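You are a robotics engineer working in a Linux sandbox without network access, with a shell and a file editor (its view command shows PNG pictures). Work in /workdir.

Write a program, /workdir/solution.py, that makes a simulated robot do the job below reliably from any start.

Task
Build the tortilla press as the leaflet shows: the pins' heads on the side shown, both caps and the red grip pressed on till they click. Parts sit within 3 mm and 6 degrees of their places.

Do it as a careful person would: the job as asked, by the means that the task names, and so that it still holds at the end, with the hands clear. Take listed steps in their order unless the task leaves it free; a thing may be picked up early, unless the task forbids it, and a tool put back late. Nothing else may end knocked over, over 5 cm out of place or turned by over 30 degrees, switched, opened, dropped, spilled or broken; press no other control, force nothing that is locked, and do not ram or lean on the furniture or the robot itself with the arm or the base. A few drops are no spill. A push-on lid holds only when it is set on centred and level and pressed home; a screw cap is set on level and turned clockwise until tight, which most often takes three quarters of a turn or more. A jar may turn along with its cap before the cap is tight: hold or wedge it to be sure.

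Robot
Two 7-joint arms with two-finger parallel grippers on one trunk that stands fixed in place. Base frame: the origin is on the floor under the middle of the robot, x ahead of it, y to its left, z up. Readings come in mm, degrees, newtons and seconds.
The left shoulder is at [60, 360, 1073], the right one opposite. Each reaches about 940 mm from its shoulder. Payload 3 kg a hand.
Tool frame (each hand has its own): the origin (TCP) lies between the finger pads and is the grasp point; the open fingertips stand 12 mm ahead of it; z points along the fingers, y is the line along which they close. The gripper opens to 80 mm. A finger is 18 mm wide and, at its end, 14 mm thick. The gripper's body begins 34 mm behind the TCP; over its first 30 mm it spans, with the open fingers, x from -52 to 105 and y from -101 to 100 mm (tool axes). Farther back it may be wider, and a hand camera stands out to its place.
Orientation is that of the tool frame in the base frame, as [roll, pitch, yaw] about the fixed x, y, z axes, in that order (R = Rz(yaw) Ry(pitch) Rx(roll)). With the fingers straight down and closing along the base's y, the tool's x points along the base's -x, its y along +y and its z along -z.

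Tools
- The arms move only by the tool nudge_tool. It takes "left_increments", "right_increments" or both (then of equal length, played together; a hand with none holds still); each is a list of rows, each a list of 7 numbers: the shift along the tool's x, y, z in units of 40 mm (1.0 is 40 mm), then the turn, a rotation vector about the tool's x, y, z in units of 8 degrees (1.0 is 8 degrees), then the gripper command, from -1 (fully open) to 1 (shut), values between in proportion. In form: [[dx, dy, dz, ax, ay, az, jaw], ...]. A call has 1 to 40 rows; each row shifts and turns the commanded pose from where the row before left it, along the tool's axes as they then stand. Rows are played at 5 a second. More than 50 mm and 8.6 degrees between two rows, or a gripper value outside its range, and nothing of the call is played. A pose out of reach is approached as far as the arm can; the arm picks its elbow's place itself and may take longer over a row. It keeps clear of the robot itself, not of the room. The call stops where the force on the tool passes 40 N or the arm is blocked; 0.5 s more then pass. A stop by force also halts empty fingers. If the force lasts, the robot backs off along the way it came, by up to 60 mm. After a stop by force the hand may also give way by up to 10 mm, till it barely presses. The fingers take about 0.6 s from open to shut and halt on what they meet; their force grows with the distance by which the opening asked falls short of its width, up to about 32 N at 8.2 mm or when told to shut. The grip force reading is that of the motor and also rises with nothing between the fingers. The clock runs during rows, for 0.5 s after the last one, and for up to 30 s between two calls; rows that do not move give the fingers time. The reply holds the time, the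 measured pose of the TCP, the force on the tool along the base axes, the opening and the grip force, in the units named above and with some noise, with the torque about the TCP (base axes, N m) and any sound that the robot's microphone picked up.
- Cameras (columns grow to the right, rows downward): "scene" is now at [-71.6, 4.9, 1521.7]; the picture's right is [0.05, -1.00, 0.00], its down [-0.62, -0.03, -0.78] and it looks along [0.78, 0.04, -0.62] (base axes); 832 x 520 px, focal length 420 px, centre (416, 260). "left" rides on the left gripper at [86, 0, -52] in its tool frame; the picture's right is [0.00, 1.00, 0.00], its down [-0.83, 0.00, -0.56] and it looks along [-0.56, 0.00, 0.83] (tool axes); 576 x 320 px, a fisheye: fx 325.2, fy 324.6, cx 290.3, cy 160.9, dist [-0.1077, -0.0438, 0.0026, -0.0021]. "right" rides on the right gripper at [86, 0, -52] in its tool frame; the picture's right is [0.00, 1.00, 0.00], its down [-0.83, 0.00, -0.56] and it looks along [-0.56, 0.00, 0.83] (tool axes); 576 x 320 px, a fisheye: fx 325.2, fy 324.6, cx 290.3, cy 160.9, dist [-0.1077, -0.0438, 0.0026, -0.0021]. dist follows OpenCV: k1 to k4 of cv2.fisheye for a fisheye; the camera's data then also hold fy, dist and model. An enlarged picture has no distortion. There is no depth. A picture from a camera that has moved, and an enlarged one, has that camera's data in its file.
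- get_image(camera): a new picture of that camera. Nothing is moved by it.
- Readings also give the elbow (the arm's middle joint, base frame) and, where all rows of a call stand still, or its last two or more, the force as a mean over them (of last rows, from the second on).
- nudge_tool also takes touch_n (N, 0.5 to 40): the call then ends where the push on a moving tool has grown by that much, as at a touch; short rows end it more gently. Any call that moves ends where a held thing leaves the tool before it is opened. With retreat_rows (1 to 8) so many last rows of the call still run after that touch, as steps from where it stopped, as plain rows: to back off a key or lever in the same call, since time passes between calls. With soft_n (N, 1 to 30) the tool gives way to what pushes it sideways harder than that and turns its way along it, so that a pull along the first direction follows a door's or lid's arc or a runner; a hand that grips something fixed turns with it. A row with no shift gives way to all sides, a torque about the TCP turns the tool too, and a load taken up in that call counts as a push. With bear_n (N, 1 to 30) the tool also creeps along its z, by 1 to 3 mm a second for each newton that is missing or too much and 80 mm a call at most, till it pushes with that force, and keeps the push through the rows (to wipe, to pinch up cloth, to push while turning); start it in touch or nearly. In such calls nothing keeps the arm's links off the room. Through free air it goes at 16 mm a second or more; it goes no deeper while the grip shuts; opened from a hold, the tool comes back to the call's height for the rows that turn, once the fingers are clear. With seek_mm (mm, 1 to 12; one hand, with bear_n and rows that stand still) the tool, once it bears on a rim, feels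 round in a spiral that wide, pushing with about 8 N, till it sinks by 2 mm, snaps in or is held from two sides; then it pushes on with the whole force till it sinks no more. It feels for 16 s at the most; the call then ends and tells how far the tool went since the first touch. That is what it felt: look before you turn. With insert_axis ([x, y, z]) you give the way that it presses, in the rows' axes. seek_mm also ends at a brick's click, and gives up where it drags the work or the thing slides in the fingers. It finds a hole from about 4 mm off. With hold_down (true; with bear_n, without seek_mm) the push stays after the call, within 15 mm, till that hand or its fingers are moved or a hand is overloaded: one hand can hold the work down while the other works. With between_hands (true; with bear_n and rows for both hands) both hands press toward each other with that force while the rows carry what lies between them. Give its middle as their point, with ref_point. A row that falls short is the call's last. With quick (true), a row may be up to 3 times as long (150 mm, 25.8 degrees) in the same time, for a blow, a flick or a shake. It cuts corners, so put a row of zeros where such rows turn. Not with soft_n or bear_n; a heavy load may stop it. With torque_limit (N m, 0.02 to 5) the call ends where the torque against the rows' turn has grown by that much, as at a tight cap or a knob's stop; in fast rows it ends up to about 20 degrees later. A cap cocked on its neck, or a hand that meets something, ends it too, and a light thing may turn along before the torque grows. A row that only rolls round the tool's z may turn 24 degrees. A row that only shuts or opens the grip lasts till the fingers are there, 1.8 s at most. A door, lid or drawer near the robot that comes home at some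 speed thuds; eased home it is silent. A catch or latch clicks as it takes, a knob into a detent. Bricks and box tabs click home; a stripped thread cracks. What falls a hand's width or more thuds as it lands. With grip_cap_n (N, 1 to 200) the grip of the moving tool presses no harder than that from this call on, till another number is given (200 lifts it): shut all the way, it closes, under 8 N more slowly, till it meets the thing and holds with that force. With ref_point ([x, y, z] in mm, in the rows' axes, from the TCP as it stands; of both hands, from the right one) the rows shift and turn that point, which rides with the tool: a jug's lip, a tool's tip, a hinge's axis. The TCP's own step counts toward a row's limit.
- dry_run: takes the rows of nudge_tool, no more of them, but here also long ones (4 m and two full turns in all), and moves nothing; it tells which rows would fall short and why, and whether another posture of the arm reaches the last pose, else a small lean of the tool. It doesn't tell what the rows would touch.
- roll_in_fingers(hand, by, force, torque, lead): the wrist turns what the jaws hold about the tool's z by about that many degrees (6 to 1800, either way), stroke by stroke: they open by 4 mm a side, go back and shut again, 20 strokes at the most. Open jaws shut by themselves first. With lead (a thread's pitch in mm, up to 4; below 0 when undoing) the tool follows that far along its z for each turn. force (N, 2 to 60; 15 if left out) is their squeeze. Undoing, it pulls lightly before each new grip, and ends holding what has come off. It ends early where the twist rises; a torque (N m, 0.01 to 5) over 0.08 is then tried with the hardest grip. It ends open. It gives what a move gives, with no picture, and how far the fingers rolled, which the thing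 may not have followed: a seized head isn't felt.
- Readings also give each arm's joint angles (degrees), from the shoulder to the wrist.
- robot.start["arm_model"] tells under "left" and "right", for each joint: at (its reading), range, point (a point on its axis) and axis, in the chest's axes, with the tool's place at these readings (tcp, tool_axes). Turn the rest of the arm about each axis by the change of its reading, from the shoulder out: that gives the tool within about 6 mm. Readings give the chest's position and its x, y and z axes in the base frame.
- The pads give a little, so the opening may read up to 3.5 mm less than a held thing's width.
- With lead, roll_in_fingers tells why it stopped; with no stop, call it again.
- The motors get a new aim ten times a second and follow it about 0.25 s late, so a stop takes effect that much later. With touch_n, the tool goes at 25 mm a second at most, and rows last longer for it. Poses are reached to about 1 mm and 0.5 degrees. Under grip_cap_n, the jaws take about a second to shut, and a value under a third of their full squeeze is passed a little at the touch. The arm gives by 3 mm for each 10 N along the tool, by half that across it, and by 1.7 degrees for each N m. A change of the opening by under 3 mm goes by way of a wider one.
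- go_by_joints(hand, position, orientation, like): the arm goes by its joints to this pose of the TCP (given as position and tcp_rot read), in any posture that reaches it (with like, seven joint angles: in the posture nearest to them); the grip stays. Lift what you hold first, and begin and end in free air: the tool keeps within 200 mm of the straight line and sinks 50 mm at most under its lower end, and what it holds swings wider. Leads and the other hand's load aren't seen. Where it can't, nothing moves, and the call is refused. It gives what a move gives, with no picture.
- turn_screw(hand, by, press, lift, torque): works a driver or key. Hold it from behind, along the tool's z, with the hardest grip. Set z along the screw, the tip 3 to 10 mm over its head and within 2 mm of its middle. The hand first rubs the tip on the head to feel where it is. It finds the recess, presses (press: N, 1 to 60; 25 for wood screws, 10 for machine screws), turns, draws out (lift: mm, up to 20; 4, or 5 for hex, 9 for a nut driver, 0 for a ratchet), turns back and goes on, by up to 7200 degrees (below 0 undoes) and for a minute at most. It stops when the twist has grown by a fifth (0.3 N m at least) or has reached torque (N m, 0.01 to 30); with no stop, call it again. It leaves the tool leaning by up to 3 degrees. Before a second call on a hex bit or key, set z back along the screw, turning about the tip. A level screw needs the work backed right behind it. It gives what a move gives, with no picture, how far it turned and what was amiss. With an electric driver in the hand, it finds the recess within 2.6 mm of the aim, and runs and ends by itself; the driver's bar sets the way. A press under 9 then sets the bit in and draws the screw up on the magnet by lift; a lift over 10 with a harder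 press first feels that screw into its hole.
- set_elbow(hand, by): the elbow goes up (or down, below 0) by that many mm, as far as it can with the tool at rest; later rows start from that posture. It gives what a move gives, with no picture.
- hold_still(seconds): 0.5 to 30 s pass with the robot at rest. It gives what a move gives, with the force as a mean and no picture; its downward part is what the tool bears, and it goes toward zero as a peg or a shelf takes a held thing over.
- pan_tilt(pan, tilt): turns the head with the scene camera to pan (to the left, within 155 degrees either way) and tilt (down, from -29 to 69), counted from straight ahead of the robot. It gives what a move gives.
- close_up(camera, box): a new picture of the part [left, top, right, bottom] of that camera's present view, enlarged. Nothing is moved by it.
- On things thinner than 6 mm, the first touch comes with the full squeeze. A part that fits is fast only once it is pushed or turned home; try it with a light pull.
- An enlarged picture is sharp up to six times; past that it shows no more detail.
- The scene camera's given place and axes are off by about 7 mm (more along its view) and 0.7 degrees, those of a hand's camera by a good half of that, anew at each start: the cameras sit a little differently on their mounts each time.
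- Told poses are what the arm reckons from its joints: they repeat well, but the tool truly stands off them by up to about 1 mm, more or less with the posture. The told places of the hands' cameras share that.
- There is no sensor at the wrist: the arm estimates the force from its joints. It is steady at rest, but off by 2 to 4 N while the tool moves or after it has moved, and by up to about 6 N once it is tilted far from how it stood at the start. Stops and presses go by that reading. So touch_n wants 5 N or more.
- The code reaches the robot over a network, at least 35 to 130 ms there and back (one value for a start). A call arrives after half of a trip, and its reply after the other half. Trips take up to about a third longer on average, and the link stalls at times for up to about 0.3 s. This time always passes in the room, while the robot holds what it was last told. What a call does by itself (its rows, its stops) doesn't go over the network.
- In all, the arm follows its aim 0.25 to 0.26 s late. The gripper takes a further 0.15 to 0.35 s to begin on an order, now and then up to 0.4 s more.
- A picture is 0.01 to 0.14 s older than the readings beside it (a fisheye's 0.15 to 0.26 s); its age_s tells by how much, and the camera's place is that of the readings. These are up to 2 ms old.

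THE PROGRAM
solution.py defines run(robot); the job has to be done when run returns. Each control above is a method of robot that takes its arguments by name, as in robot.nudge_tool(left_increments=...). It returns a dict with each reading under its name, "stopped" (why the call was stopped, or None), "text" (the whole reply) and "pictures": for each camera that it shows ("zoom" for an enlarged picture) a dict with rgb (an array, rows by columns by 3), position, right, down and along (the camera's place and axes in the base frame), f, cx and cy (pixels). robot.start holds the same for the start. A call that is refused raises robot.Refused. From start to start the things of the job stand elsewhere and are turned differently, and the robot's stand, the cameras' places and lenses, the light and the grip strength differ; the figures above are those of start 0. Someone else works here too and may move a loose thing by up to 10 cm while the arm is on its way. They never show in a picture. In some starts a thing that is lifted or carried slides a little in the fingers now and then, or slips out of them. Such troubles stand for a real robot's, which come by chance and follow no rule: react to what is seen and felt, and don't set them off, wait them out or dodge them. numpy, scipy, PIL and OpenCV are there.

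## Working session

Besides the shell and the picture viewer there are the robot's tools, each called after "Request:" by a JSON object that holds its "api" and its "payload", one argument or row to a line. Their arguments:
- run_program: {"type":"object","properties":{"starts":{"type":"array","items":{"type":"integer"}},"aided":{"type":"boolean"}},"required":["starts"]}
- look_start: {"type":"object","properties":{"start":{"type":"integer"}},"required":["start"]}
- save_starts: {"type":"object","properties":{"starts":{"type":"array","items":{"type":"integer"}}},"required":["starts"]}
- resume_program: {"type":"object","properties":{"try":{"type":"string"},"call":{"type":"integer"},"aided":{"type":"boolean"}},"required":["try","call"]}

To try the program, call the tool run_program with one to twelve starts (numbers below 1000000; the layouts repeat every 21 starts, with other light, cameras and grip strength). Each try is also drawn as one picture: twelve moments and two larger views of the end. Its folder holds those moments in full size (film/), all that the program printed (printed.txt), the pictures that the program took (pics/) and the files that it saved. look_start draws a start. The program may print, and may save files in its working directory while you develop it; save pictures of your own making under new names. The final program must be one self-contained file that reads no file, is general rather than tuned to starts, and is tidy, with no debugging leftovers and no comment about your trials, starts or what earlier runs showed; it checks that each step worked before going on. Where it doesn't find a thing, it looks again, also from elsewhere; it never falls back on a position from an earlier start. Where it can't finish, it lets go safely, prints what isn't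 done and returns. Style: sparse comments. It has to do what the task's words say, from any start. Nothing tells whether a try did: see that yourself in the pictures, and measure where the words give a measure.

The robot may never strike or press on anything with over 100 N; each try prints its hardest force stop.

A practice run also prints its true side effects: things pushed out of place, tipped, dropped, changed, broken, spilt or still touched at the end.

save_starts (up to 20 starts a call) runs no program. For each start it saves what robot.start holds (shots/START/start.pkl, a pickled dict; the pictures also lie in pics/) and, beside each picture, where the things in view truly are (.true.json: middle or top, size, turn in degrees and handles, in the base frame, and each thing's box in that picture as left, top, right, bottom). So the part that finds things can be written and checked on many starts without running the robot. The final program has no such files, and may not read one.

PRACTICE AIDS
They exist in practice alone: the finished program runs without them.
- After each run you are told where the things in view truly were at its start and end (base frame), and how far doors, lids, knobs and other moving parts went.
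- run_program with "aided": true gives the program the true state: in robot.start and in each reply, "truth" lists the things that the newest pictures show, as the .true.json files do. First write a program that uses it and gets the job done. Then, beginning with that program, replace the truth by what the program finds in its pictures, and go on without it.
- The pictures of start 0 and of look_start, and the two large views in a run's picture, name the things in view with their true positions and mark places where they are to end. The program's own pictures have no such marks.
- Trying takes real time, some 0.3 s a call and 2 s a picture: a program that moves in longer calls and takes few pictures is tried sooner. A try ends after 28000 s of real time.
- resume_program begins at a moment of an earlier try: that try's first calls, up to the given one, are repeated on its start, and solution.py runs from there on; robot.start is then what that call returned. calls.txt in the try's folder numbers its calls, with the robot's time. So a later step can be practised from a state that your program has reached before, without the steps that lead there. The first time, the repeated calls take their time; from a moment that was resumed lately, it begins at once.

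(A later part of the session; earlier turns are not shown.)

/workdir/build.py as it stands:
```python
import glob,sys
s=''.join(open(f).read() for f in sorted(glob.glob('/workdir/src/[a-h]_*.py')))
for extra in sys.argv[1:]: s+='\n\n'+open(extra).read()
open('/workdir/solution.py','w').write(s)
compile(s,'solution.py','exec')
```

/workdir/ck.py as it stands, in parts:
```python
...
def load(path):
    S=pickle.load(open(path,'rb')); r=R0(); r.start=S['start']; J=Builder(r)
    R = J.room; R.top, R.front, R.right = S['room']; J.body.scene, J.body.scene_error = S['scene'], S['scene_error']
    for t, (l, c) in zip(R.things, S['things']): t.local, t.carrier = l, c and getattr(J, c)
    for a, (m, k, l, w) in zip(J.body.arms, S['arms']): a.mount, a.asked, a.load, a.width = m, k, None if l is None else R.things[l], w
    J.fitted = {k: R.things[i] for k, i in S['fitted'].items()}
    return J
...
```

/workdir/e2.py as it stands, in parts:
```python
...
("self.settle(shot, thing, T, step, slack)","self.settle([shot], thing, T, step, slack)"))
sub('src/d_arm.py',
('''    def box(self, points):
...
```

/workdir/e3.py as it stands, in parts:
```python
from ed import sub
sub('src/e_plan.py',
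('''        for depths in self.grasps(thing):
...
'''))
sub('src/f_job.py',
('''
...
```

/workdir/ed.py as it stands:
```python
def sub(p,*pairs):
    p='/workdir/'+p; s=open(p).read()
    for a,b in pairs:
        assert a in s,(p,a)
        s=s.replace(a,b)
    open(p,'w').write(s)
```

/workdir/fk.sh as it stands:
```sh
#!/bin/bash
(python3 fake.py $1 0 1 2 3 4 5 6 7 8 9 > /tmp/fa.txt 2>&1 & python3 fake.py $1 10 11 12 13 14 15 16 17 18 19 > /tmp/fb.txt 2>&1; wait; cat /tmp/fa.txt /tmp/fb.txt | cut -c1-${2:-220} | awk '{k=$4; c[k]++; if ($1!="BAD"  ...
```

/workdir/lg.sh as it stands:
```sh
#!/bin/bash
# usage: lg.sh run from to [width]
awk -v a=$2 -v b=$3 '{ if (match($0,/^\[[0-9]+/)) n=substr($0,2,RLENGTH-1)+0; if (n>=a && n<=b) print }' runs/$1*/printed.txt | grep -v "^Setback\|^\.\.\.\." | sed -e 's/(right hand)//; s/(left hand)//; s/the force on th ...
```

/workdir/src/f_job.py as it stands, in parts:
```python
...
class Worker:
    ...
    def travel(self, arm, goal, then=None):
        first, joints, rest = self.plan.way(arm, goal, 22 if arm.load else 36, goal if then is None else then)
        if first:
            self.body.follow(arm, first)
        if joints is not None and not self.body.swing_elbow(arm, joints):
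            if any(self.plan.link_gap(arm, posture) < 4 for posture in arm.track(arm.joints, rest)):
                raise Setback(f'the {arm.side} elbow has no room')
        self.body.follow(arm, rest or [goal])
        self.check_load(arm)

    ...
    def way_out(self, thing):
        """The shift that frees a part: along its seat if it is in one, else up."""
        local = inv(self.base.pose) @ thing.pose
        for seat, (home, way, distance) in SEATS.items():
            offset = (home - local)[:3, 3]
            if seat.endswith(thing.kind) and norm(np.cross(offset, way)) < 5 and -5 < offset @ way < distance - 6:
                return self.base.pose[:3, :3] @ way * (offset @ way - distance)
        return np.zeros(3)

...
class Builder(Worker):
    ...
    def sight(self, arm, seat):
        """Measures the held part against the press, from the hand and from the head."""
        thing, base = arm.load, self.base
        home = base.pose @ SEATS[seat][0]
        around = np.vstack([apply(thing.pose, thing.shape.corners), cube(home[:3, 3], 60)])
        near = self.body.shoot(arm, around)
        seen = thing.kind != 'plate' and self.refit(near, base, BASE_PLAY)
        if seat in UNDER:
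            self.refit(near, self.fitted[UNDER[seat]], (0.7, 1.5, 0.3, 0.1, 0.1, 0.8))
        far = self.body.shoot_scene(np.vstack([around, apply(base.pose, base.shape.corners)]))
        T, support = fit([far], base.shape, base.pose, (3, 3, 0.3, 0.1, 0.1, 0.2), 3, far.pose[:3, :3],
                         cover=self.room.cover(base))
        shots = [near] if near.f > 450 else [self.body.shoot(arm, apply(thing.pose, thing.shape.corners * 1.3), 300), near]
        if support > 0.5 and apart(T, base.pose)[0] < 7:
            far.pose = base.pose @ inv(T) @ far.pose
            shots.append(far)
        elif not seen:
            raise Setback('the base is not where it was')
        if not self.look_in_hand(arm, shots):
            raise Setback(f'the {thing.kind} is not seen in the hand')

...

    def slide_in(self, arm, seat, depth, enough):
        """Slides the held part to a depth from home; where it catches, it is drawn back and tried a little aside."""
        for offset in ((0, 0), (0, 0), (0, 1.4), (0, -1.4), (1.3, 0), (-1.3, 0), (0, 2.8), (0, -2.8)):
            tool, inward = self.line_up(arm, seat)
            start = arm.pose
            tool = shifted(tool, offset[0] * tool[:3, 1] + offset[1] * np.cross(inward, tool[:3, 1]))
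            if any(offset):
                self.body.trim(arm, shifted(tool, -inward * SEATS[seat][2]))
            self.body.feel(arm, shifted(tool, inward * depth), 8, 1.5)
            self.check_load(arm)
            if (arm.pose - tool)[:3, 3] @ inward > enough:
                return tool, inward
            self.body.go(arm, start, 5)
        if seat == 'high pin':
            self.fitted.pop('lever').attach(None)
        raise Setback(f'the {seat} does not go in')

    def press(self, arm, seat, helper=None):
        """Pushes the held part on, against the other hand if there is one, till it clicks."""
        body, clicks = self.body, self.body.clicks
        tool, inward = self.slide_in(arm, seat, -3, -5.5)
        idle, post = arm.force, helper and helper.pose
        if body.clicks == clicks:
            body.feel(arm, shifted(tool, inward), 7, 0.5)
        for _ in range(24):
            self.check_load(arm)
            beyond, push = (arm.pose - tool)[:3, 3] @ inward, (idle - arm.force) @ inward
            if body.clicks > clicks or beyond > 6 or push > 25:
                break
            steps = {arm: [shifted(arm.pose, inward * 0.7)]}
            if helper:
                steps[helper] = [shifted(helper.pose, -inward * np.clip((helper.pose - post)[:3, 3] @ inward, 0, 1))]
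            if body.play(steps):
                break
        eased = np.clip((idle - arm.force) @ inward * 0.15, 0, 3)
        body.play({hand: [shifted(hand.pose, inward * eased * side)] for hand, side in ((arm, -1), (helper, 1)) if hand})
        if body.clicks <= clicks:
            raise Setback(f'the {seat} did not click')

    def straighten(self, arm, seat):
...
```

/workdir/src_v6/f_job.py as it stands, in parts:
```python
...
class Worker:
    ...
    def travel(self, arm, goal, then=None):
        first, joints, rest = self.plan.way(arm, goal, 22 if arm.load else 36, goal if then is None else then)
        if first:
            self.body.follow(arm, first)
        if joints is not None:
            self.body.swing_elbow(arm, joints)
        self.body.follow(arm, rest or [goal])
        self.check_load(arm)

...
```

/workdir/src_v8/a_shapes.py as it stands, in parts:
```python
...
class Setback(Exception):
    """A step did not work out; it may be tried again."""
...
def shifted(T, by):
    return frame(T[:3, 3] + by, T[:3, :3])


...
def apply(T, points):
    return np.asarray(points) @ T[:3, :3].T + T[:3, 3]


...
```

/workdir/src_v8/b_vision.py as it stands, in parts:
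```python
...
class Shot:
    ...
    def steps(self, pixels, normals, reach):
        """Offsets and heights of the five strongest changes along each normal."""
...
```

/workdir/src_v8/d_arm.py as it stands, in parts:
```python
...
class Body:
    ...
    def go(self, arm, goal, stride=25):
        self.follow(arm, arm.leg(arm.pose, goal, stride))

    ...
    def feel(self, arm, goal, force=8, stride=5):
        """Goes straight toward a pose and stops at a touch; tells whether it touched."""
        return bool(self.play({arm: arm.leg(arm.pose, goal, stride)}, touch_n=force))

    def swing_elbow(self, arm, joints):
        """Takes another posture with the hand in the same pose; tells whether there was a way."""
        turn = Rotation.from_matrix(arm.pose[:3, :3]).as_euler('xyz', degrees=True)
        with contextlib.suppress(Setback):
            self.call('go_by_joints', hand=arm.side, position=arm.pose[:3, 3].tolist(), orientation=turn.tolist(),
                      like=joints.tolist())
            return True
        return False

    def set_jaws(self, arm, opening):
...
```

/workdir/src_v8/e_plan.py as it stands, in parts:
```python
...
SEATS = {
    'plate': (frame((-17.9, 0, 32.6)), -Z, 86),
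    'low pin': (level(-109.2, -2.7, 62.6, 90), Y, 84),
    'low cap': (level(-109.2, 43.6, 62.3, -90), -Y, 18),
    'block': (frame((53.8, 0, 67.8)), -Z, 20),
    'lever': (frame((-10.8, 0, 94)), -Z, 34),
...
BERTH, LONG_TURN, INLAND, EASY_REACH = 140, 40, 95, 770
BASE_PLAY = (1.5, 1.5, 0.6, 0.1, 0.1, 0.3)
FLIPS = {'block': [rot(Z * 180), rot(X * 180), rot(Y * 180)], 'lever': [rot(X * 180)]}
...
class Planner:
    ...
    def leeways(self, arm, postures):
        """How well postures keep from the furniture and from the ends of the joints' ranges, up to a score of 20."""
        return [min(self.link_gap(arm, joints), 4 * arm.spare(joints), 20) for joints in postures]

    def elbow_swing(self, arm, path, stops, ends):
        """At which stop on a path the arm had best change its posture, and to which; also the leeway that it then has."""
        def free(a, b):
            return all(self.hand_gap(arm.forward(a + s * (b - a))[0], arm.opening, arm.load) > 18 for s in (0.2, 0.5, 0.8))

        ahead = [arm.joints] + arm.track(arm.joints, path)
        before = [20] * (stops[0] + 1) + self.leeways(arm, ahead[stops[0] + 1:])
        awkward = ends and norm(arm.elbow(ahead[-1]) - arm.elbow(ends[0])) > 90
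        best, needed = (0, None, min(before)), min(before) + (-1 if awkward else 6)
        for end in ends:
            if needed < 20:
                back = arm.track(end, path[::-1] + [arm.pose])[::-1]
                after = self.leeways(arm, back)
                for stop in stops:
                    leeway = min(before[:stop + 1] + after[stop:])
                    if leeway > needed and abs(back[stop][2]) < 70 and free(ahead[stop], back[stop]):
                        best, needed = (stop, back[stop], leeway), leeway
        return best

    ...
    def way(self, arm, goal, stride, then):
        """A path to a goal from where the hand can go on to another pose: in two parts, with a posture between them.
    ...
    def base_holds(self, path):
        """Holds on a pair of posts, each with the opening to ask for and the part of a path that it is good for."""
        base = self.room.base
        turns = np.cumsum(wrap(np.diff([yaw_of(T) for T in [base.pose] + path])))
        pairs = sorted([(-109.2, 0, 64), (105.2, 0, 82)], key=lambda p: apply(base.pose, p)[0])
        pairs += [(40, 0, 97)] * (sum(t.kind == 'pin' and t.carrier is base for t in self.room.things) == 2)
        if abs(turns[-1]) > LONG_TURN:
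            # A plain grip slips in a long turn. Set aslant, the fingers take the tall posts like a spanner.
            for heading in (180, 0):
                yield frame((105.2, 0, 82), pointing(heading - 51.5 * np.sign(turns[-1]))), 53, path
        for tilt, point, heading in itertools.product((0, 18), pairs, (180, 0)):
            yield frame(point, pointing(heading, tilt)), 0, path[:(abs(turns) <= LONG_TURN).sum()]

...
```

```bash
cd /workdir && python3 - <<'E'
from ed import sub
sub('src/d_arm.py',
('''        """Takes another posture with the hand in the same pose; tells whether there was a way."""''','''        """Takes another posture with the hand in the same pose, if there is a way."""'''),
('''                      like=joints.tolist())
            return True
        return False
''','''                      like=joints.tolist())
'''))
sub('src/e_plan.py',
("BASE_PLAY = (1.5, 1.5, 0.6, 0.1, 0.1, 0.3)","BASE_PLAY = (1.5, 1.5, 0.3, 0.1, 0.1, 0.3)"),
("""                    leeway = min(before[:stop + 1] + after[stop:])
                    if leeway > needed and abs(back[stop][2]) < 70 and free(ahead[stop], back[stop]):
                        best, needed = (stop, back[stop], leeway), leeway
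""","""                    leeway, joints = min(before[:stop + 1] + after[stop:]), back[stop]
                    if leeway > needed and abs(joints[1]) > 12 and abs(joints[2]) < 70 and free(ahead[stop], joints):
                        best, needed = (stop, joints, leeway), leeway
"""),
('''        """Holds on a pair of posts, each with the opening to ask for and the part of a path that it is good for."""''',
 '''        """Holds on the posts or on what is pinned to them, each with an opening and the part of a path that it suits."""'''),
("""        pairs = sorted([(-109.2, 0, 64), (105.2, 0, 82)], key=lambda p: apply(base.pose, p)[0])
        pairs += [(40, 0, 97)] * (sum(t.kind == 'pin' and t.carrier is base for t in self.room.things) == 2)
""","""        pins = sum(t.kind == 'pin' and t.carrier is base for t in self.room.things)
        points = sorted([(-109.2, 0, 64), (105.2, 0, 82)], key=lambda p: apply(base.pose, p)[0])
        points += ([], [(-11, 0, 68)], [(40, 0, 97), (-50, 0, 97)])[pins]
"""),
("itertools.product((0, 18), pairs, (180, 0))","itertools.product((0, 18), points, (180, 0))"))
sub('src/f_job.py',
("""        if joints is not None and not self.body.swing_elbow(arm, joints):
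""","""        if joints is not None:
            self.body.swing_elbow(arm, joints)
"""),
("and -5 < offset @ way < distance - 6","and -12 < offset @ way < distance - 6"),
("""            shots.append(far)
""","""            shots += [far] if thing.kind != 'cap' else []
"""),
('''    def slide_in(self, arm, seat, depth, enough):
        """Slides the held part to a depth from home; where it catches, it is drawn back and tried a little aside."""
''','''    def slide_in(self, arm, seat, depth, enough, helper=None):
        """Slides the held part to a depth from home; where it catches, it is drawn back and tried a little aside."""
        post = helper and helper.pose
'''),
("""            if (arm.pose - tool)[:3, 3] @ inward > enough:
                return tool, inward
            self.body.go(arm, start, 5)
""","""            yielded = (helper.pose - post)[:3, 3] @ inward if helper else 0
            if (arm.pose - tool)[:3, 3] @ inward - yielded > enough:
                return tool, inward
            self.body.go(arm, start, 5)
            if yielded > 1:
                self.body.feel(helper, post, 6, 0.7)
"""),
("""        body, clicks = self.body, self.body.clicks
        tool, inward = self.slide_in(arm, seat, -3, -5.5)
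        idle, post = arm.force, helper and helper.pose
""","""        body, clicks, post = self.body, self.body.clicks, helper and helper.pose
        tool, inward = self.slide_in(arm, seat, -3, -5.5, helper)
        idle = arm.force
"""),
("""                steps[helper] = [shifted(helper.pose, -inward * np.clip((helper.pose - post)[:3, 3] @ inward, 0, 1))]
""","""                lag = 0.7 if push > helper.force @ inward + 6 else np.clip((helper.pose - post)[:3, 3] @ inward, 0, 1)
                steps[helper] = [shifted(helper.pose, -inward * lag)]
"""),
("""        if body.clicks <= clicks:
            raise Setback(f'the {seat} did not click')""","""        if body.clicks <= clicks:
            body.feel(arm, shifted(tool, -inward * SEATS[seat][2]), 20, 3)
            raise Setback(f'the {seat} did not click')"""))
E
cat a4.py; ./lg.sh 034_start75 114 135 200 | grep -v "fit \|match"
```

```text
exec(open('/workdir/ck.py').read())
for k in (0,-4,-3):
    p=cks('029_start55','low_cap')[k]; J=load(p); R=J.room; P=J.plan; print(p)
    for thing in [t for t in R.known(*J.fitted.values()) if t.kind=='cap']:
        u=P.good_for(J.left,thing,'low cap'); t0=time.time()
        print(thing.pose[:3,3], round(yaw_of(thing.pose)), 'direct', bool(P.grasp(J.left,thing,u)))
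        for giver in J.body.arms:
            t0=time.time(); pl=P.relay(giver,J.left,thing,u); print('  ',giver.side,None if pl is None else (pl[:2,3],round(yaw_of(pl))),f'{time.time()-t0:.1f}s')
[114 240s] -> [648.6 171.4 915.6] -1.5 err [ 0.4 -0.6 1.8] yaw -0 tilt 0
[114 240s] measure plate plate
[114 240s] error plate True [ 0.1 0.1 -0. ] 0.6467878193206202 err [-0.3 -0.1 0.2] yaw -0 tilt 0 | base err [ 0.4 -0.6 1.8] yaw -0 tilt 0
[114 240s] measure pin low pin
[114 240s] error low pin True [-0.4 -2.3 -0. ] 0.6562585337943778 err [ 0.9 -0.2 1.1] yaw 0 tilt 90 | base err [ 0.4 -0.6 1.8] yaw -0 tilt 0
[114 240s] STEP low cap cpu 33
[114 240s] pick right cap
[117 251s] go_by_joints
[118 253s] nudge 11 r [ 702.6 -288. 1047.5] F[-0.6 -1. 1. ] w79.6 stopped in row 8 : the arm was blocked (forearm on somethi the right forearm leant on something, up to 72 N
[118 253s] SETBACK the right hand did not get to its place (stopped in row 8 : the arm was blocked (forearm on something outside); the commanded pose is now the measured one)
[118 253s] DRIFT right [ 2. 18.5 5. 97.3 -1.9 64.5 87.8] planned [ 5.7 30.5 -0. 85.3 0. 64.2 109.3] gap -22
[118 253s] free_hands
[118 253s] let_go right
[119 254s] nudge 3 r [ 702.6 -288. 1047.4] F[-0.7 -0.8 1.1] w79.6 the right forearm leant on something, up to 15 N
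[120 256s] nudge 9 r [ 702.9 -288.3 1106.5] F[-0.2 0.5 1.6] w79.6 the right forearm leant on something, up to 17 N
[120 256s] DRIFT right [ 2.1 16.6 4.9 91.3 -1.6 72.4 87.4] planned [ 6.4 16.3 -0. 91.4 -0.1 72.3 86.6] gap -13
[121 263s] overview
[125 263s] top 916.1 front 502.0 right -360.0
[125 263s] leaflet [786. 465.2 917.3] 3 
[125 263s] base [648.6 171.4 915.6] -1 err [ 0.4 -0.6 1.8] yaw -0 tilt 0
[125 263s] plate [630.8 171.9 948.2] -2 err [-0.3 -0.1 0.2] yaw -0 tilt 0
[125 263s] block [614.2 658.9 931.1] 47 err [ 0.2 -1.1 1.1] yaw -1 tilt 0
[125 263s] lever [740.8 -16.2 927.2] -8 err [ 0.8 -0.2 1.2] yaw 0 tilt 90
[125 263s] grip [644.5 -93.9 930.1] 15 err [-0.5 -0.9 1.1] yaw -0 tilt 90
[125 263s] rest [ 882.8 -118.6 916.1] 80 
[125 263s] cap [ 757.3 -293.8 925.6] -104 err [ 0.3 -0.8 1.6] yaw -2 tilt 90
[125 263s] cap [ 723.8 -218.4 925.6] -55 err [-0.2 -0.4 1.6] yaw 3 tilt 90
[125 263s] pin [ 909.7 -123.8 930.9] 83 err [-1.3 -1.1 0.9] yaw -29 tilt 90
[125 263s] pin [538.9 169.2 978.1] 88 err [ 0.9 -0.2 1.1] yaw 0 tilt 90
[125 263s] review
[125 263s] locate base
[126 268s] inspect left base 25 0.7
[129 268s] -> [649. 171.3 916. ] -1.3 err [ 0.6 -0.6 2.2] yaw -0 tilt 0
[129 268s] measure plate plate
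[129 268s] error plate True [ 0.1 0.1 -0. ] 0.6451900059827858 err [-0.1 -0.1 0.5] yaw 0 tilt 0 | base err [ 0.6 -0.6 2.2] yaw -0 tilt 0
[129 268s] measure pin low pin
[129 268s] error low pin True [-0.9 -2.4 0.1] 0.33402258106852434 err [ 0.6 -0.5 1.1] yaw 1 tilt 90 | base err [ 0.6 -0.6 2.2] yaw -0 tilt 0
[129 268s] STEP low cap cpu 36
[129 268s] pick right cap
[132 279s] go_by_joints
[133 281s] nudge 11 r [ 709.5 -288. 1046.8] F[-1.3 0.1 1.1] w79.6 stopped in row 8 : the arm was blocked; the commanded pose the right forearm leant on something, up to 62 N hardest press of base, tru
[133 281s] SETBACK the right hand did not get to its place (stopped in row 8 : the arm was blocked; the commanded pose is now the measured one)
[133 281s] DRIFT right [ 7.5 19.7 -1.4 95.8 0.8 64.5 89.1] planned [ 5.7 30.5 -0. 85.3 0. 64.2 109.3] gap -25
[133 281s] free_hands
[133 281s] let_go right
[134 283s] nudge 3 r [ 709.6 -287.9 1047.1] F[-1.5 -0.1 0.9] w79.6 the right forearm leant on something, up to 35 N hardest press of base, trunk or arm so far: 61 N
[135 284s] nudge 10 r [ 700.2 -282.4 1048.3] F[-1.3 -0.3 1.8] w79.6 stopped in row 3 : the arm was blocked (forearm on somethi the right forearm leant on something, up to 40 N hardest press of base, t
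[135 284s] SETBACK the right hand did not get to its place (stopped in row 3 : the arm was blocked (forearm on something outside); the commanded pose is now the measured one)
[135 284s] DRIFT right [ 8. 17.8 -1.2 98.1 0.6 64.1 89.9] planned [ 6.3 17.4 0. 90. 0.2 72.4 89.5] gap -16
```

```bash
cd /workdir && ls runs/034_start75*/ck* runs/034_start67*/ck_high* runs/034_start73*/ck_low_cap* | tr '\n' ' '; python3 build.py dev.py; printf '%s %s %s\n\n' $PWD/runs/034_start75*/ck_low_cap_114.pkl $PWD/runs/034_start67*/ck_high_cap_386.pkl $PWD/runs/034_start73*/ck_low_cap_134.pkl > dev.cfg; cat dev.cfg; (./fk.sh -b > fk.out 2>&1 &)
```

```text
runs/034_start67/ck_high_cap_249.pkl runs/034_start67/ck_high_cap_386.pkl runs/034_start67/ck_high_cap_397.pkl runs/034_start67/ck_high_cap_409.pkl runs/034_start67/ck_high_cap_420.pkl runs/034_start67/ck_high_cap_431.pkl runs/034_start67/ck_high_cap_442.pkl runs/034_start67/ck_high_cap_453.pkl runs/034_start67/ck_high_cap_464.pkl runs/034_start67/ck_high_pin_227.pkl runs/034_start73/ck_low_cap_134.pkl runs/034_start73/ck_low_cap_252.pkl runs/034_start73/ck_low_cap_94.pkl runs/034_start75/ck_block_246.pkl runs/034_start75/ck_grip_425.pkl runs/034_start75/ck_high_cap_375.pkl runs/034_start75/ck_high_pin_318.pkl runs/034_start75/ck_lever_291.pkl runs/034_start75/ck_low_cap_114.pkl runs/034_start75/ck_low_cap_129.pkl runs/034_start75/ck_low_cap_144.pkl runs/034_start75/ck_low_cap_159.pkl runs/034_start75/ck_low_cap_176.pkl runs/034_start75/ck_low_cap_193.pkl runs/034_start75/ck_low_cap_95.pkl runs/034_start75/ck_low_pin_36.pkl runs/034_start75/ck_plate_12.pkl /workdir/runs/034_start75/ck_low_cap_114.pkl /workdir/runs/034_start67/ck_high_cap_386.pkl /workdir/runs/034_start73/ck_low_cap_134.pkl
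```

Request:
{"api": "resume_program", "payload": {
  "try": "034_start75",
  "call": 114,
  "aided": true
}}

```text
start 75: the program ran to its end; ended at 815 s after 273 calls; force stops 0; side effects: none; picture: runs/036_start75/film.png
truly, at the start (base frame, mm): press base middle [756.0, 135.0, 970.0], turned -7.0 degrees; top plate middle [650.0, 454.0, 940.0], turned -98.0 degrees; pressure block middle [614.0, 660.0, 930.0], turned 48.0 degrees; press lever middle [740.0, -16.0, 926.0], turned 172.0 degrees; pivot pin middle [855.0, -113.0, 930.0], turned 80.0 degrees; pivot pin middle [910.0, -123.0, 930.0], turned 80.0 degrees; lever grip middle [645.0, -93.0, 929.0], turned -165.0 degrees; pin cap middle [724.0, -218.0, 924.0], turned 32.0 degrees; pin cap middle [679.0, -285.0, 924.0], turned -20.0 degrees; pin rest middle [881.0, -132.0, 923.0], turned -100.0 degrees
truly, at the end (base frame, mm): press base middle [648.0, 172.0, 970.0], turned -1.0 degrees; top plate middle [630.0, 172.0, 973.0], turned -2.0 degrees; pressure block middle [702.0, 170.0, 983.0], turned 178.0 degrees; press lever middle [638.0, 172.0, 1009.0], turned -3.0 degrees; pivot pin middle [538.0, 171.0, 977.0], turned -2.0 degrees; pivot pin middle [753.0, 166.0, 1008.0], turned -1.0 degrees; lever grip middle [496.0, 175.0, 1009.0], turned 74.0 degrees; pin cap middle [754.0, 213.0, 1008.0], turned -1.0 degrees; pin cap middle [539.0, 218.0, 977.0], turned -2.0 degrees; fridge door middle [351.0, -719.0, 1262.0], turned to 0.0 degrees (shut 0.0, open 112.0)
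truly, parts that move: fridge door turns from 0 (shut) to 112 (open) degrees: 0 at the start, 0 to 0 on the way, 0 at the end; wrap drawer slides from 0 (shut) to 357 (open) mm: 0 at the start, 0 to 0 on the way, 0 at the end; baking tool drawer slides from 0 (shut) to 357 (open) mm: 0 at the start, 0 to 0 on the way, 0 at the end

The low pin is 0.3 mm and 1.6 degrees from its place.
The low cap is 2.5 mm and 1.3 degrees from its place.
The block is 0.6 mm and 0.6 degrees from its place.
The lever is 1.6 mm and 0.2 degrees from its place.
The high pin is 1.0 mm and 0.4 degrees from its place.
The high cap is 0.7 mm and 0.6 degrees from its place.
The grip is 0.8 mm and 1.9 degrees from its place.
[386 810s] free_hands
The press is built.
.......................................................................................................................................................................................................
.......................................................................................................................................................................................................
.......................................................................................................................................................................................................
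.......................................................................................................................................................................................................
.......................................................................................................................................................................................................
.......................................................................................................................................................................................................
.......................................................................................................................................................................................................
.......................................................................................................................................................................................................
.......................................................................................................................................................................................................
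.......................................................................................................................................................................................................

[387 815s] END 8 [] pp 0.5 lp 1.1 lc 1.0 bb 0.7 ll 0.8 hp 0.3 hc 0.3 gg 0.9 cpu 63
```

Request:
{"api": "resume_program", "payload": {
  "try": "034_start67",
  "call": 386,
  "aided": true
}}

```text
start 67: the program ran to its end; ended at 908 s after 103 calls; force stops 0; side effects: none; picture: runs/037_start67/film.png
truly, at the start (base frame, mm): press base middle [829.0, 72.0, 970.0], turned -3.0 degrees; top plate middle [694.0, 303.0, 940.0], turned -82.0 degrees; pressure block middle [630.0, 529.0, 930.0], turned -74.0 degrees; press lever middle [770.0, -76.0, 926.0], turned 177.0 degrees; pivot pin middle [760.0, -205.0, 930.0], turned 101.0 degrees; pivot pin middle [816.0, -194.0, 930.0], turned 101.0 degrees; lever grip middle [649.0, -138.0, 929.0], turned -174.0 degrees; pin cap middle [628.0, -231.0, 924.0], turned 0.0 degrees; pin cap middle [627.0, -294.0, 924.0], turned -34.0 degrees; pin rest middle [791.0, -213.0, 923.0], turned -79.0 degrees; tortilla press leaflet middle [909.0, 425.0, 1048.0], turned -91.0 degrees
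truly, at the end (base frame, mm): press base middle [701.0, 98.0, 970.0], turned -5.0 degrees; top plate middle [685.0, 100.0, 973.0], turned -6.0 degrees; pressure block middle [756.0, 93.0, 983.0], turned 174.0 degrees; press lever middle [691.0, 100.0, 1009.0], turned -4.0 degrees; pivot pin middle [806.0, 86.0, 1008.0], turned -5.0 degrees; pivot pin middle [592.0, 105.0, 977.0], turned -5.0 degrees; lever grip middle [550.0, 113.0, 1009.0], turned -89.0 degrees; pin cap middle [597.0, 152.0, 977.0], turned -5.0 degrees; pin cap middle [810.0, 132.0, 1008.0], turned 175.0 degrees
truly, parts that move: wrap drawer slides from 0 (shut) to 357 (open) mm: 0 at the start, 0 to 0 on the way, 0 at the end; baking tool drawer slides from 0 (shut) to 357 (open) mm: 0 at the start, 0 to 0 on the way, 0 at the end

The low pin is 0.8 mm and 0.4 degrees from its place.
The low cap is 1.0 mm and 1.1 degrees from its place.
The block is 0.1 mm and 0.1 degrees from its place.
The lever is 1.5 mm and 0.1 degrees from its place.
The high pin is 2.3 mm and 0.9 degrees from its place.
The high cap is 0.3 mm and 0.6 degrees from its place.
The grip is 1.4 mm and 0.3 degrees from its place.
[488 902s] free_hands
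The press is built.
.......................................................................................................................................................................................................
.......................................................................................................................................................................................................
.......................................................................................................................................................................................................
.......................................................................................................................................................................................................
.......................................................................................................................................................................................................
.......................................................................................................................................................................................................
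.......................................................................................................................................................................................................
.......................................................................................................................................................................................................
.......................................................................................................................................................................................................
.......................................................................................................................................................................................................

[489 908s] END 8 [] pp 1.9 lp 0.2 lc 1.1 bb 1.4 ll 1.3 hp 0.8 hc 0.3 gg 1.4 cpu 13
```

```bash
cd /workdir && ./lg.sh 037_start67 386 410 170 | grep -v "match" | head -50; cat fk.out
```

```text
[387 696s] hold_still
[387 696s] STEP high cap cpu 1
[387 696s] slide_base 0 53.08227738802162
[388 698s] inspect left base 10
[391 698s] -> [767.7 102.5 915.5] -13.2 err [1.7 0.5 1.7] yaw -0 tilt 0
[393 704s] nudge 13 t8 l [ 719.1 113.9 1012.3] F[-1. 1.7 0.5] w80.0 
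[396 712s] nudge 19 l [ 645. 91.3 1015.6] F[12.6 5.6 1.8] w32.0 
[396 712s] let_go left
[398 717s] locate base
[399 719s] inspect left base 25 0.7
[402 719s] -> [701.3 98.9 915.6] -5.1 err [0.2 1. 1.8] yaw -0 tilt 0
[402 719s] pick left cap
[403 730s] inspect left cap 14
[404 730s] -> [685.5 245.6 925.7] -123.4 err [0.5 1.6 1.7] yaw -0 tilt 90
[405 733s] inspect left cap 5
[406 733s] -> [685.7 245.2 925.7] -123.5 err [0.7 1.2 1.7] yaw -0 tilt 90
[409 739s] nudge 11 t8 l [686.4 248.2 930.4] F[2. 1.3 2.2] w37.4 
0 ok ['grip'] rows 2117 calls 193 cpu 13 front 502.0 gap/spare/j4 [22. 21. 50.] swings 3
1 ok ['grip'] rows 1914 calls 183 cpu 16 front 498.0 gap/spare/j4 [69. 12. 47.] swings 0
2 ok ['grip'] rows 1969 calls 179 cpu 31 front 502.0 gap/spare/j4 [15. 20. 43.] swings 2
3 ok ['grip'] rows 1892 calls 169 cpu 20 front 504.0 gap/spare/j4 [20.  6. 39.] swings 2
4 ok ['grip'] rows 1808 calls 170 cpu 11 front 548.0 gap/spare/j4 [27.  9. 45.] swings 6
5 ok ['grip'] rows 1671 calls 158 cpu 9 front 500.0 gap/spare/j4 [16. 34. 54.] swings 4
6 ok ['grip'] rows 2138 calls 191 cpu 17 front 496.0 gap/spare/j4 [68. 10. 50.] swings 4
7 ok ['grip'] rows 1869 calls 169 cpu 10 front 502.0 gap/spare/j4 [17. 22. 48.] swings 3
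8 ok ['grip'] rows 2043 calls 187 cpu 18 front 550.0 gap/spare/j4 [42. 17. 41.] swings 3
9 ok ['grip'] rows 2062 calls 181 cpu 15 front 508.0 gap/spare/j4 [29. 17. 53.] swings 4
10 ok ['grip'] rows 1780 calls 170 cpu 12 front 504.0 gap/spare/j4 [20. 12. 57.] swings 2
11 ok ['grip'] rows 2208 calls 197 cpu 33 front 506.0 gap/spare/j4 [14.  6. 49.] swings 5
BAD right call 129 ['fit_loose', 'fetch', 'pick', 'take', 'seize', 'travel', 'follow'] [  9.  32. 142.] [ 578. -253.  985.] [ 65.  -4. -54. 142.  -8.  22.  18.]
BAD right call 129 ['fit_loose', 'fetch', 'pick', 'take', 'seize', 'travel', 'follow'] [-22.  26. 148.] [ 532. -253. 1003.] [ 57. -17. -47. 148. -26.  27.  32.]
12 ok ['grip'] rows 2012 calls 199 cpu 71 front 500.0 gap/spare/j4 [-23.  15.  40.] swings 13
13 ok ['grip'] rows 1966 calls 181 cpu 14 front 602.0 gap/spare/j4 [47.  9. 43.] swings 4
14 ok ['grip'] rows 1965 calls 169 cpu 12 front 508.0 gap/spare/j4 [36. 21. 46.] swings 1
15 ok ['grip'] rows 1825 calls 170 cpu 11 front 502.0 gap/spare/j4 [33. 14. 61.] swings 3
16 ok ['grip'] rows 1809 calls 171 cpu 14 front 508.0 gap/spare/j4 [74. 22. 50.] swings 1
BAD right call 120 ['fit_loose', 'fetch', 'pick', 'take', 'seize', 'travel', 'follow'] [  2.  31. 143.] [ 553. -252.  972.] [ 63.  -5. -51. 143. -10.  29.  20.]
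BAD right call 120 ['fit_loose', 'fetch', 'pick', 'take', 'seize', 'travel', 'follow'] [-22.  23. 151.] [ 501. -252.  975.] [ 57. -17. -45. 151. -24.  31.  32.]
17 ok ['grip'] rows 1858 calls 178 cpu 19 front 496.0 gap/spare/j4 [-23.  20.  41.] swings 14
18 ok ['grip'] rows 1918 calls 172 cpu 13 front 502.0 gap/spare/j4 [32.  8. 35.] swings 4
19 ok ['grip'] rows 1939 calls 183 cpu 22 front 502.0 gap/spare/j4 [15. 14. 48.] swings 4
```

Request:
{"api": "resume_program", "payload": {
  "try": "034_start73",
  "call": 134,
  "aided": true
}}

```text
start 73: the program ran to its end; ended at 603 s after 187 calls; force stops 9, the hardest at 55 N; side effects: press cap1 on the floor; picture: runs/038_start73/film.png
truly, at the start (base frame, mm): press base middle [760.0, 13.0, 970.0], turned -1.0 degrees; top plate middle [642.0, 262.0, 940.0], turned 12.0 degrees; pressure block middle [595.0, 560.0, 930.0], turned 10.0 degrees; press lever middle [738.0, -133.0, 926.0], turned 179.0 degrees; pivot pin middle [734.0, -286.0, 930.0], turned 52.0 degrees; pivot pin middle [779.0, -320.0, 930.0], turned 52.0 degrees; lever grip middle [586.0, -199.0, 929.0], turned -167.0 degrees; pin cap middle [622.0, -255.0, 924.0], turned -34.0 degrees; pin cap middle [561.0, -321.0, 924.0], turned 13.0 degrees; pin rest middle [748.0, -314.0, 923.0], turned -128.0 degrees; tortilla press leaflet middle [879.0, 360.0, 1048.0], turned -90.0 degrees
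truly, at the end (base frame, mm): press base middle [649.0, 54.0, 970.0], turned -2.0 degrees; top plate middle [632.0, 54.0, 973.0], turned -3.0 degrees; pressure block middle [595.0, 560.0, 930.0], turned 10.0 degrees; press lever middle [738.0, -133.0, 926.0], turned 179.0 degrees; pivot pin middle [735.0, -286.0, 930.0], turned -7.0 degrees; pivot pin middle [540.0, 54.0, 977.0], turned -2.0 degrees; lever grip middle [638.0, -215.0, 929.0], turned -145.0 degrees; pin cap middle [542.0, 100.0, 977.0], turned 178.0 degrees; pin cap middle [602.0, 139.0, 9.0], turned 96.0 degrees
truly, parts that move: wrap drawer slides from 0 (shut) to 357 (open) mm: 0 at the start, 0 to 0 on the way, 0 at the end; baking tool drawer slides from 0 (shut) to 357 (open) mm: 0 at the start, 0 to 0 on the way, 0 at the end; fridge door turns from 0 (shut) to 112 (open) degrees: 0 at the start, 0 to 0 on the way, 0 at the end
........................................................................................................................................................................................
.......................................................................................................................................................................................................
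.......................................................................................................................................................................................................
.......................................................................................................................................................................................................
.......................................................................................................................................................................................................
.......................................................................................................................................................................................................
.......................................................................................................................................................................................................
.......................................................................................................................................................................................................
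.......................................................................................................................................................................................................
.......................................................................................................................................................................................................

[321 603s] END 3 ['200 the right hand did not get to its place (sto', '215 the right hand did not get to its place (sto', '230 the right hand did not get to its place (sto', '245 the right hand did not get to its place (sto', '260 the right hand did not get to its place (sto', '275 the right hand did not get to its place (sto', '290 the right hand did not get to its place (sto', '305 the right hand did not get to its place (sto', '320 the right hand did not get to its place (sto'] pp 1.1 lp 1.0 lc 1.7 cpu 84
```

```bash
cd /workdir && cat fk.sh; cat fk.py 2>/dev/null | head -120
```

```text
#!/bin/bash
(python3 fake.py $1 0 1 2 3 4 5 6 7 8 9 > /tmp/fa.txt 2>&1 & python3 fake.py $1 10 11 12 13 14 15 16 17 18 19 > /tmp/fb.txt 2>&1; wait; cat /tmp/fa.txt /tmp/fb.txt | cut -c1-${2:-220} | awk '{k=$4; c[k]++; if ($1!="BAD" || c[k]%4==1) print}')
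```

```bash
cd /workdir && cat fake.py; cat /tmp/fb.txt | cut -c1-200 | head -30
```

```text
import sys,pickle,time,traceback,json,glob
import t2
src=''.join(open(f).read() for f in sorted(glob.glob('/workdir/src/[a-h]_*.py')))
exec(compile(src,'sol','exec'))
class Fake:
    class Refused(Exception): pass
    def __init__(s,n):
        s.start=pickle.load(open(f'shots/{n}/start.pkl','rb')); s.r={k:v for k,v in s.start.items() if k not in('pictures',)}; s.rows=0; s.calls=0; s.log=[]
        s.T={h:frame(s.r[h+'_position'],Rotation.from_euler('xyz',s.r[h+'_tcp_rot'],degrees=True).as_matrix()) for h in('left','right')}; s.stop={'left':0,'right':0}
    def nudge_tool(s,**k):
        s.calls+=1
        for h in('left','right'):
            for r in k.get(h+'_increments',[]):
                assert norm(r[:3])*40<=50 and norm(r[3:6])*8<=8.6,r
                s.T[h]=s.T[h]@frame(np.array(r[:3])*40,rot(np.array(r[3:6])*8)); s.rows+=1
                s.r[h+'_gripper_width']=max(40*(1-r[6]),s.stop[h])
                if r[6]<1: s.stop[h]=0
                a=getattr(s.job,h); q=s.r[h+'_joint angles']=a.track(np.array(s.r[h+'_joint angles']),[s.T[h]])[0]
                if s.job.room.right:
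                    w=[s.job.plan.link_gap(a,q),a.spare(q),q[3]]; s.worst=np.minimum(s.worst,w)
                    if (w[0]<10 or w[1]<0 or w[2]<30) and '-b' in sys.argv: print('BAD',h,'call',s.calls,[x.name for x in traceback.extract_stack()][2:-3],np.round(w),np.round(s.T[h][:3,3]),np.round(q))
            s.r[h+'_position']=s.T[h][:3,3]; s.r[h+'_tcp_rot']=Rotation.from_matrix(s.T[h][:3,:3]).as_euler('xyz',degrees=True)
        s.r['text']=''; return s.r
    worst=[999]*3; swings=0
    def go_by_joints(s,hand,like,**k): "-s" in sys.argv and print("SW",hand,np.round(s.T[hand][:3,3]),np.round(s.r[hand+"_joint angles"]),np.round(like),getattr(s.job,hand).load is not None); s.r[hand+'_joint angles']=np.array(like); s.swings+=1; return s.r
def make(n,verbose=False):
    L,tr=t2.load(n); f=Fake(n); J=Builder(f); f.job=J; R=J.room
    try: R.front,R.right,lp,rp=pickle.load(open(f'cache/{n}.pkl','rb'))
    except Exception:
        sh=t2.pano(L); Q=t2.Room(); Q.find_counter(sh); Q.find(sh,Q.leaflet,10); Q.find(sh,Q.base,10); seen=Q.base.pose; Q.base.pose=tr['base'][0]; sh.pose=sh.pose@Q.register(sh,seen); Q.leaflet.local=None; Q.find_counter(sh); Q.survey(sh)
        R.front,R.right,lp,rp=Q.front,Q.right,Q.leaflet.pose,Q.rest.pose; pickle.dump((R.front,R.right,lp,rp),open(f'cache/{n}.pkl','wb'))
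    tr['leaflet']=[lp]; a,b=tr['pin']; tr['rest']=[frame((a[:3,3]+b[:3,3])/2-Z*14.7,a[:3,:3])]
    for t in R.things: t.local=tr[t.kind].pop()
    ev=f.log
    def first(a):
        J.ready=True; J.body.play({arm: arm.leg(arm.pose, PARKING[arm.sign], 36) for arm in J.body.arms}, 1)
    J.first_look=first; J.inspect=lambda *a,**k:None; J.sight=lambda *a:None; J.refit=lambda *a,**k:True; J.look_in_hand=lambda *a:True; J.body.shoot=lambda *a:None; J.butt_lever=lambda a:None
    g0=J.plan.grasp
    def grasp(arm,thing,usable):
        g=g0(arm,thing,usable)
        if g: J.last=g,thing
        return g
    J.plan.grasp=grasp
    d0=J.plan.drag
    def drag(*a):
        J.last=None; return d0(*a)
    J.plan.drag=drag
    sh0=J.body.shut
    def desc(T):
        z=T[:3,2]; x=T[:3,0]; y=T[:3,1]
        return 'h%.0f t%.0f l%.0f'%(np.degrees(np.arctan2(y[0],-y[1]))+0,np.degrees(np.arcsin(-x[2]/max(np.hypot(x[2],z[2]),1e-9))),np.degrees(np.arcsin(y[2])))
    def shut(arm,o=0):
        if J.last and norm(J.last[0].tool[:3,3]-arm.pose[:3,3])<3:
            f.stop[arm.side]=J.last[0].width; ev.append(f'{arm.side[0]}:{J.last[1].kind}{J.last[0].width}@{arm.pose[0,3]-R.front:.0f},{arm.pose[1,3]:.0f},{arm.pose[2,3]-915:.0f} {desc(arm.pose)}')
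        else: f.stop[arm.side]=0 if o else 66; ev.append(f'{arm.side[0]}:hold{o} {desc(arm.pose)}')
        sh0(arm,o)
    J.body.shut=shut
    def press(arm,seat,helper=None): J.slide_in(arm,seat,0,-5)
    J.press=press
    lg=J.let_go
    def let_go(arm,*a,**k):
        ev.append('->'+desc(arm.pose) if arm.load else '-> base %.0f,%.0f,%.0f'%(R.base.pose[0,3]-R.front,R.base.pose[1,3],yaw_of(R.base.pose))); lg(arm,*a,**k)
    J.let_go=let_go
    def measure(shot,thing,seat):
        thing.local=frame(SEATS[seat][0][:3,3],thing.local[:3,:3]); return True
    J.measure=measure
    J.overview=lambda:None
    return J,f
if __name__=='__main__':
    import os; os.makedirs('cache',exist_ok=True)
    v='-v' in sys.argv
    for n in map(int,[a for a in sys.argv[1:] if a[0]!='-'] or range(20)):
        J,f=make(n); t0=time.time(); res='ok'
        try:
            J.first_look(0)
            for s in SEATS: J.step(s)
            J.review()
        except Setback as e: res=f'FAIL {e} at {traceback.extract_tb(e.__traceback__)[-2].name}'
        print(n,res,list(J.fitted)[-1:],'rows',f.rows,'calls',f.calls,'cpu %.0f'%(time.time()-t0),'front',J.room.front,'gap/spare/j4',np.round(f.worst),'swings',f.swings,flush=True)
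        if v or res!='ok': print('   ',' | '.join(f.log))
10 ok ['grip'] rows 1780 calls 170 cpu 12 front 504.0 gap/spare/j4 [20. 12. 57.] swings 2
11 ok ['grip'] rows 2208 calls 197 cpu 33 front 506.0 gap/spare/j4 [14.  6. 49.] swings 5
BAD right call 129 ['fit_loose', 'fetch', 'pick', 'take', 'seize', 'travel', 'follow'] [  9.  32. 142.] [ 578. -253.  985.] [ 65.  -4. -54. 142.  -8.  22.  18.]
BAD right call 129 ['fit_loose', 'fetch', 'pick', 'take', 'seize', 'travel', 'follow'] [ -5.  30. 144.] [ 567. -253.  989.] [ 64.  -8. -53. 144. -14.  23.  23.]
BAD right call 129 ['fit_loose', 'fetch', 'pick', 'take', 'seize', 'travel', 'follow'] [-16.  29. 145.] [ 555. -253.  994.] [ 61. -11. -51. 145. -19.  24.  26.]
BAD right call 129 ['fit_loose', 'fetch', 'pick', 'take', 'seize', 'travel', 'follow'] [-23.  27. 147.] [ 544. -253.  999.] [ 59. -14. -49. 147. -23.  25.  30.]
BAD right call 129 ['fit_loose', 'fetch', 'pick', 'take', 'seize', 'travel', 'follow'] [-22.  26. 148.] [ 532. -253. 1003.] [ 57. -17. -47. 148. -26.  27.  32.]
BAD right call 129 ['fit_loose', 'fetch', 'pick', 'take', 'seize', 'travel', 'follow'] [-21.  25. 149.] [ 527. -253. 1005.] [ 56. -18. -46. 149. -27.  27.  33.]
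BAD right call 129 ['fit_loose', 'fetch', 'pick', 'take', 'seize', 'travel', 'follow'] [-21.  25. 149.] [ 527. -253. 1005.] [ 56. -18. -46. 149. -27.  27.  33.]
12 ok ['grip'] rows 2012 calls 199 cpu 71 front 500.0 gap/spare/j4 [-23.  15.  40.] swings 13
13 ok ['grip'] rows 1966 calls 181 cpu 14 front 602.0 gap/spare/j4 [47.  9. 43.] swings 4
14 ok ['grip'] rows 1965 calls 169 cpu 12 front 508.0 gap/spare/j4 [36. 21. 46.] swings 1
15 ok ['grip'] rows 1825 calls 170 cpu 11 front 502.0 gap/spare/j4 [33. 14. 61.] swings 3
16 ok ['grip'] rows 1809 calls 171 cpu 14 front 508.0 gap/spare/j4 [74. 22. 50.] swings 1
BAD right call 120 ['fit_loose', 'fetch', 'pick', 'take', 'seize', 'travel', 'follow'] [  2.  31. 143.] [ 553. -252.  972.] [ 63.  -5. -51. 143. -10.  29.  20.]
BAD right call 120 ['fit_loose', 'fetch', 'pick', 'take', 'seize', 'travel', 'follow'] [ -9.  29. 145.] [ 540. -252.  972.] [ 62.  -8. -50. 145. -14.  29.  23.]
BAD right call 120 ['fit_loose', 'fetch', 'pick', 'take', 'seize', 'travel', 'follow'] [-18.  27. 147.] [ 527. -252.  973.] [ 60. -11. -49. 147. -18.  29.  27.]
BAD right call 120 ['fit_loose', 'fetch', 'pick', 'take', 'seize', 'travel', 'follow'] [-23.  25. 149.] [ 514. -252.  974.] [ 59. -14. -47. 149. -22.  30.  29.]
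BAD right call 120 ['fit_loose', 'fetch', 'pick', 'take', 'seize', 'travel', 'follow'] [-22.  23. 151.] [ 501. -252.  975.] [ 57. -17. -45. 151. -24.  31.  32.]
BAD right call 120 ['fit_loose', 'fetch', 'pick', 'take', 'seize', 'travel', 'follow'] [-21.  22. 152.] [ 495. -252.  975.] [ 56. -18. -45. 152. -25.  31.  33.]
BAD right call 120 ['fit_loose', 'fetch', 'pick', 'take', 'seize', 'travel', 'follow'] [-21.  22. 152.] [ 495. -252.  975.] [ 56. -18. -45. 152. -25.  31.  33.]
17 ok ['grip'] rows 1858 calls 178 cpu 19 front 496.0 gap/spare/j4 [-23.  20.  41.] swings 14
18 ok ['grip'] rows 1918 calls 172 cpu 13 front 502.0 gap/spare/j4 [32.  8. 35.] swings 4
19 ok ['grip'] rows 1939 calls 183 cpu 22 front 502.0 gap/spare/j4 [15. 14. 48.] swings 4
```

```bash
cd /workdir && python3 - <<'E'
from ed import sub
sub('src/e_plan.py',
("""        before = [20] * (stops[0] + 1) + self.leeways(arm, ahead[stops[0] + 1:])
""","""        before = self.leeways(arm, ahead)
        before = [20 if i <= stops[0] and v > min(before[0], 10) - 3 else v for i, v in enumerate(before)]
"""))
E
python3 fake.py -b -s 12 2>&1 | cut -c1-200 & python3 fake.py -b -s 17 2>&1 | cut -c1-200 > /tmp/o17; wait; cat /tmp/o17
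```

```text
SW left [ 543.  211. 1142.] [ 34. -10. -16. 119.  -3.  71.  14.] [-20. -12.  35. 119.   7.  71.   5.] False
SW right [ 663. -196. 1073.] [ 17.  10.  -3. 107.   9.  57. -64.] [ 55.  14. -45. 107.  20.  59. -71.] False
SW right [592. -50. 975.] [  57.   20.  -29.  110.   12.   53. -157.] [  32.   17.   -2.  110.    1.   53. -150.] False
SW left [ 400.  480. 1270.] [-21. -34.   1. 122.   0.  92. -70.] [ 24. -41. -28. 121. -18.  96. -50.] False
SW right [ 608.  175. 1141.] [ 42.  47.   8.  40. -10.  90.  47.] [ 50.  47. -10.  40.   3.  90.  43.] False
SW right [ 780. -114.  993.] [ 33.  38. -17.  79.   6.  53.  27.] [ 49.  45. -41.  78.  26.  57.  17.] False
SW right [ 455. -130.  999.] [ 71. -18. -40. 148. -29.  38.  53.] [ 19. -15.  12. 149.  -6.  34.  36.] False
SW right [ 605. -203.  981.] [ 14.   5.   2. 130.  -2.  33.   3.] [ 84.  14. -68. 130.  21.  35. -13.] True
SW right [ 735.  108. 1079.] [ 48.  52. -31.  48.  36.  72. -69.] [ 30.  48.   5.  49.   6.  67. -60.] False
SW right [586.  -9. 975.] [ 39.  16.  -5. 116.   6.  36. -16.] [ 21.  16.  13. 117.  -2.  36. -11.] False
SW left [ 400.  480. 1270.] [-22. -34.   2. 122.   1.  92. -70.] [ 28. -42. -30. 121. -20.  97. -48.] False
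SW right [ 464. -227. 1200.] [ 14. -24.   3. 125.   1.  80. -24.] [ 39. -26. -17. 125.  -7.  80. -16.] False
SW right [ 483.  175. 1081.] [ 61.  24. -11.  84.   5.  72.  49.] [ 28.  27.  30.  84. -13.  73.  59.] False
12 ok ['grip'] rows 2019 calls 199 cpu 61 front 500.0 gap/spare/j4 [14. 24. 40.] swings 13
SW left [ 539.  203. 1142.] [ 45. -11. -25. 119.  -5.  71.  16.] [-20. -12.  36. 119.   8.  71.   6.] False
SW right [ 631. -146. 1121.] [ 15.   8.   4. 101.   6.  69. -58.] [ 80.  20. -70. 100.  26.  73. -71.] False
SW right [ 635.  -27. 1005.] [ 77.  30. -55. 105.  42.  53. -88.] [ 32.  18.  -3. 107.  12.  44. -71.] True
SW right [ 517.  103. 1050.] [ 45.  12.  -0. 110.   4.  44. -49.] [ 30.  12.  16. 110.  -1.  44. -46.] False
SW right [ 506. -201. 1210.] [ 16. -17.   3. 117.   0.  78. -15.] [ 40. -18. -17. 117.  -6.  79.  -9.] False
SW right [ 604.  166. 1141.] [ 52.  42. -14.  49.   5.  86.  42.] [ 72.  55. -66.  46.  46.  94.  30.] False
SW right [ 726. -222.  975.] [ 62.  42. -63. 101.  53.  57. -67.] [ 39.  27. -31. 103.  27.  45. -53.] True
SW right [ 451. -130. 1003.] [ 69. -16. -37. 145. -19.  45.  45.] [ 35. -13.  -4. 145.  -6.  43.  35.] False
SW left [ 400.  480. 1270.] [-48. -37.  19. 122.  11.  94. -82.] [  9. -37. -19. 122. -11.  93. -57.] False
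SW right [ 534. -133. 1180.] [ 35. -13. -11. 119.   7.  63. -47.] [ 22. -13.   1. 119.  10.  64. -49.] False
SW left [ 539.  203. 1142.] [ 22. -10.  -4. 119.  -1.  71.  13.] [-20. -12.  36. 119.   8.  71.   6.] False
SW right [ 627. -163. 1090.] [ 11.   8.   9. 105.  -1.  67.  14.] [ 72.  15. -58. 105.  13.  68.   4.] False
SW right [ 730. -104. 1075.] [ 54.  42. -50.  71.  31.  81.  20.] [27. 32. -9. 73.  5. 76. 32.] True
SW right [ 479.  166. 1081.] [52. 22. -0. 87.  0. 71. 51.] [ 27.  25.  30.  87. -13.  72.  59.] False
17 ok ['grip'] rows 1865 calls 178 cpu 19 front 496.0 gap/spare/j4 [16. 20. 41.] swings 14
```

```bash
cd /workdir && grep -h -m1 " top " runs/0{29,32,34}*/printed.txt | awk '{print $6, $8}' | tr '\n' ';'; python3 - <<'E'
import json,glob
ys=[]
for f in glob.glob('/workdir/shots/*/pics/*scene.true.json'):
    d=json.load(open(f)); L=d if isinstance(d,list) else d.get('things',d)
    for t in L:
        if any(k in t['name'] for k in('pin','block','plate','lever','grip','base')): ys.append((t['centre'][1],t['name']))
print(sorted(ys)[:3],sorted(ys)[-3:])
E
```

```text
502.0 -508.0;502.0 -408.0;550.0 -408.0;500.0 -410.0;502.0 -560.0;552.0 -456.0;502.0 -458.0;502.0 -460.0;502.0 -356.0;602.0 -512.0;502.0 -798.0;498.0 -458.0;502.0 -406.0;602.0 -508.0;502.0 -502.0;502.0 -510.0;500.0 -456.0;502.0 -506.0;500.0 -558.0;502.0 -406.0;502.0 -408.0;552.0 -412.0;500.0 -408.0;500.0 -546.0;500.0 -456.0;502.0 -408.0;550.0 -408.0;500.0 -546.0;504.0 -460.0;552.0 -458.0;504.0 -454.0;502.0 -798.0;502.0 -402.0;502.0 -360.0;602.0 -508.0;502.0 -460.0;[(-422.0, 'pin cap'), (-417.0, 'pin cap'), (-409.0, 'pin cap')] [(601.0, 'pressure block'), (660.0, 'pressure block'), (676.0, 'pressure block')]
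```

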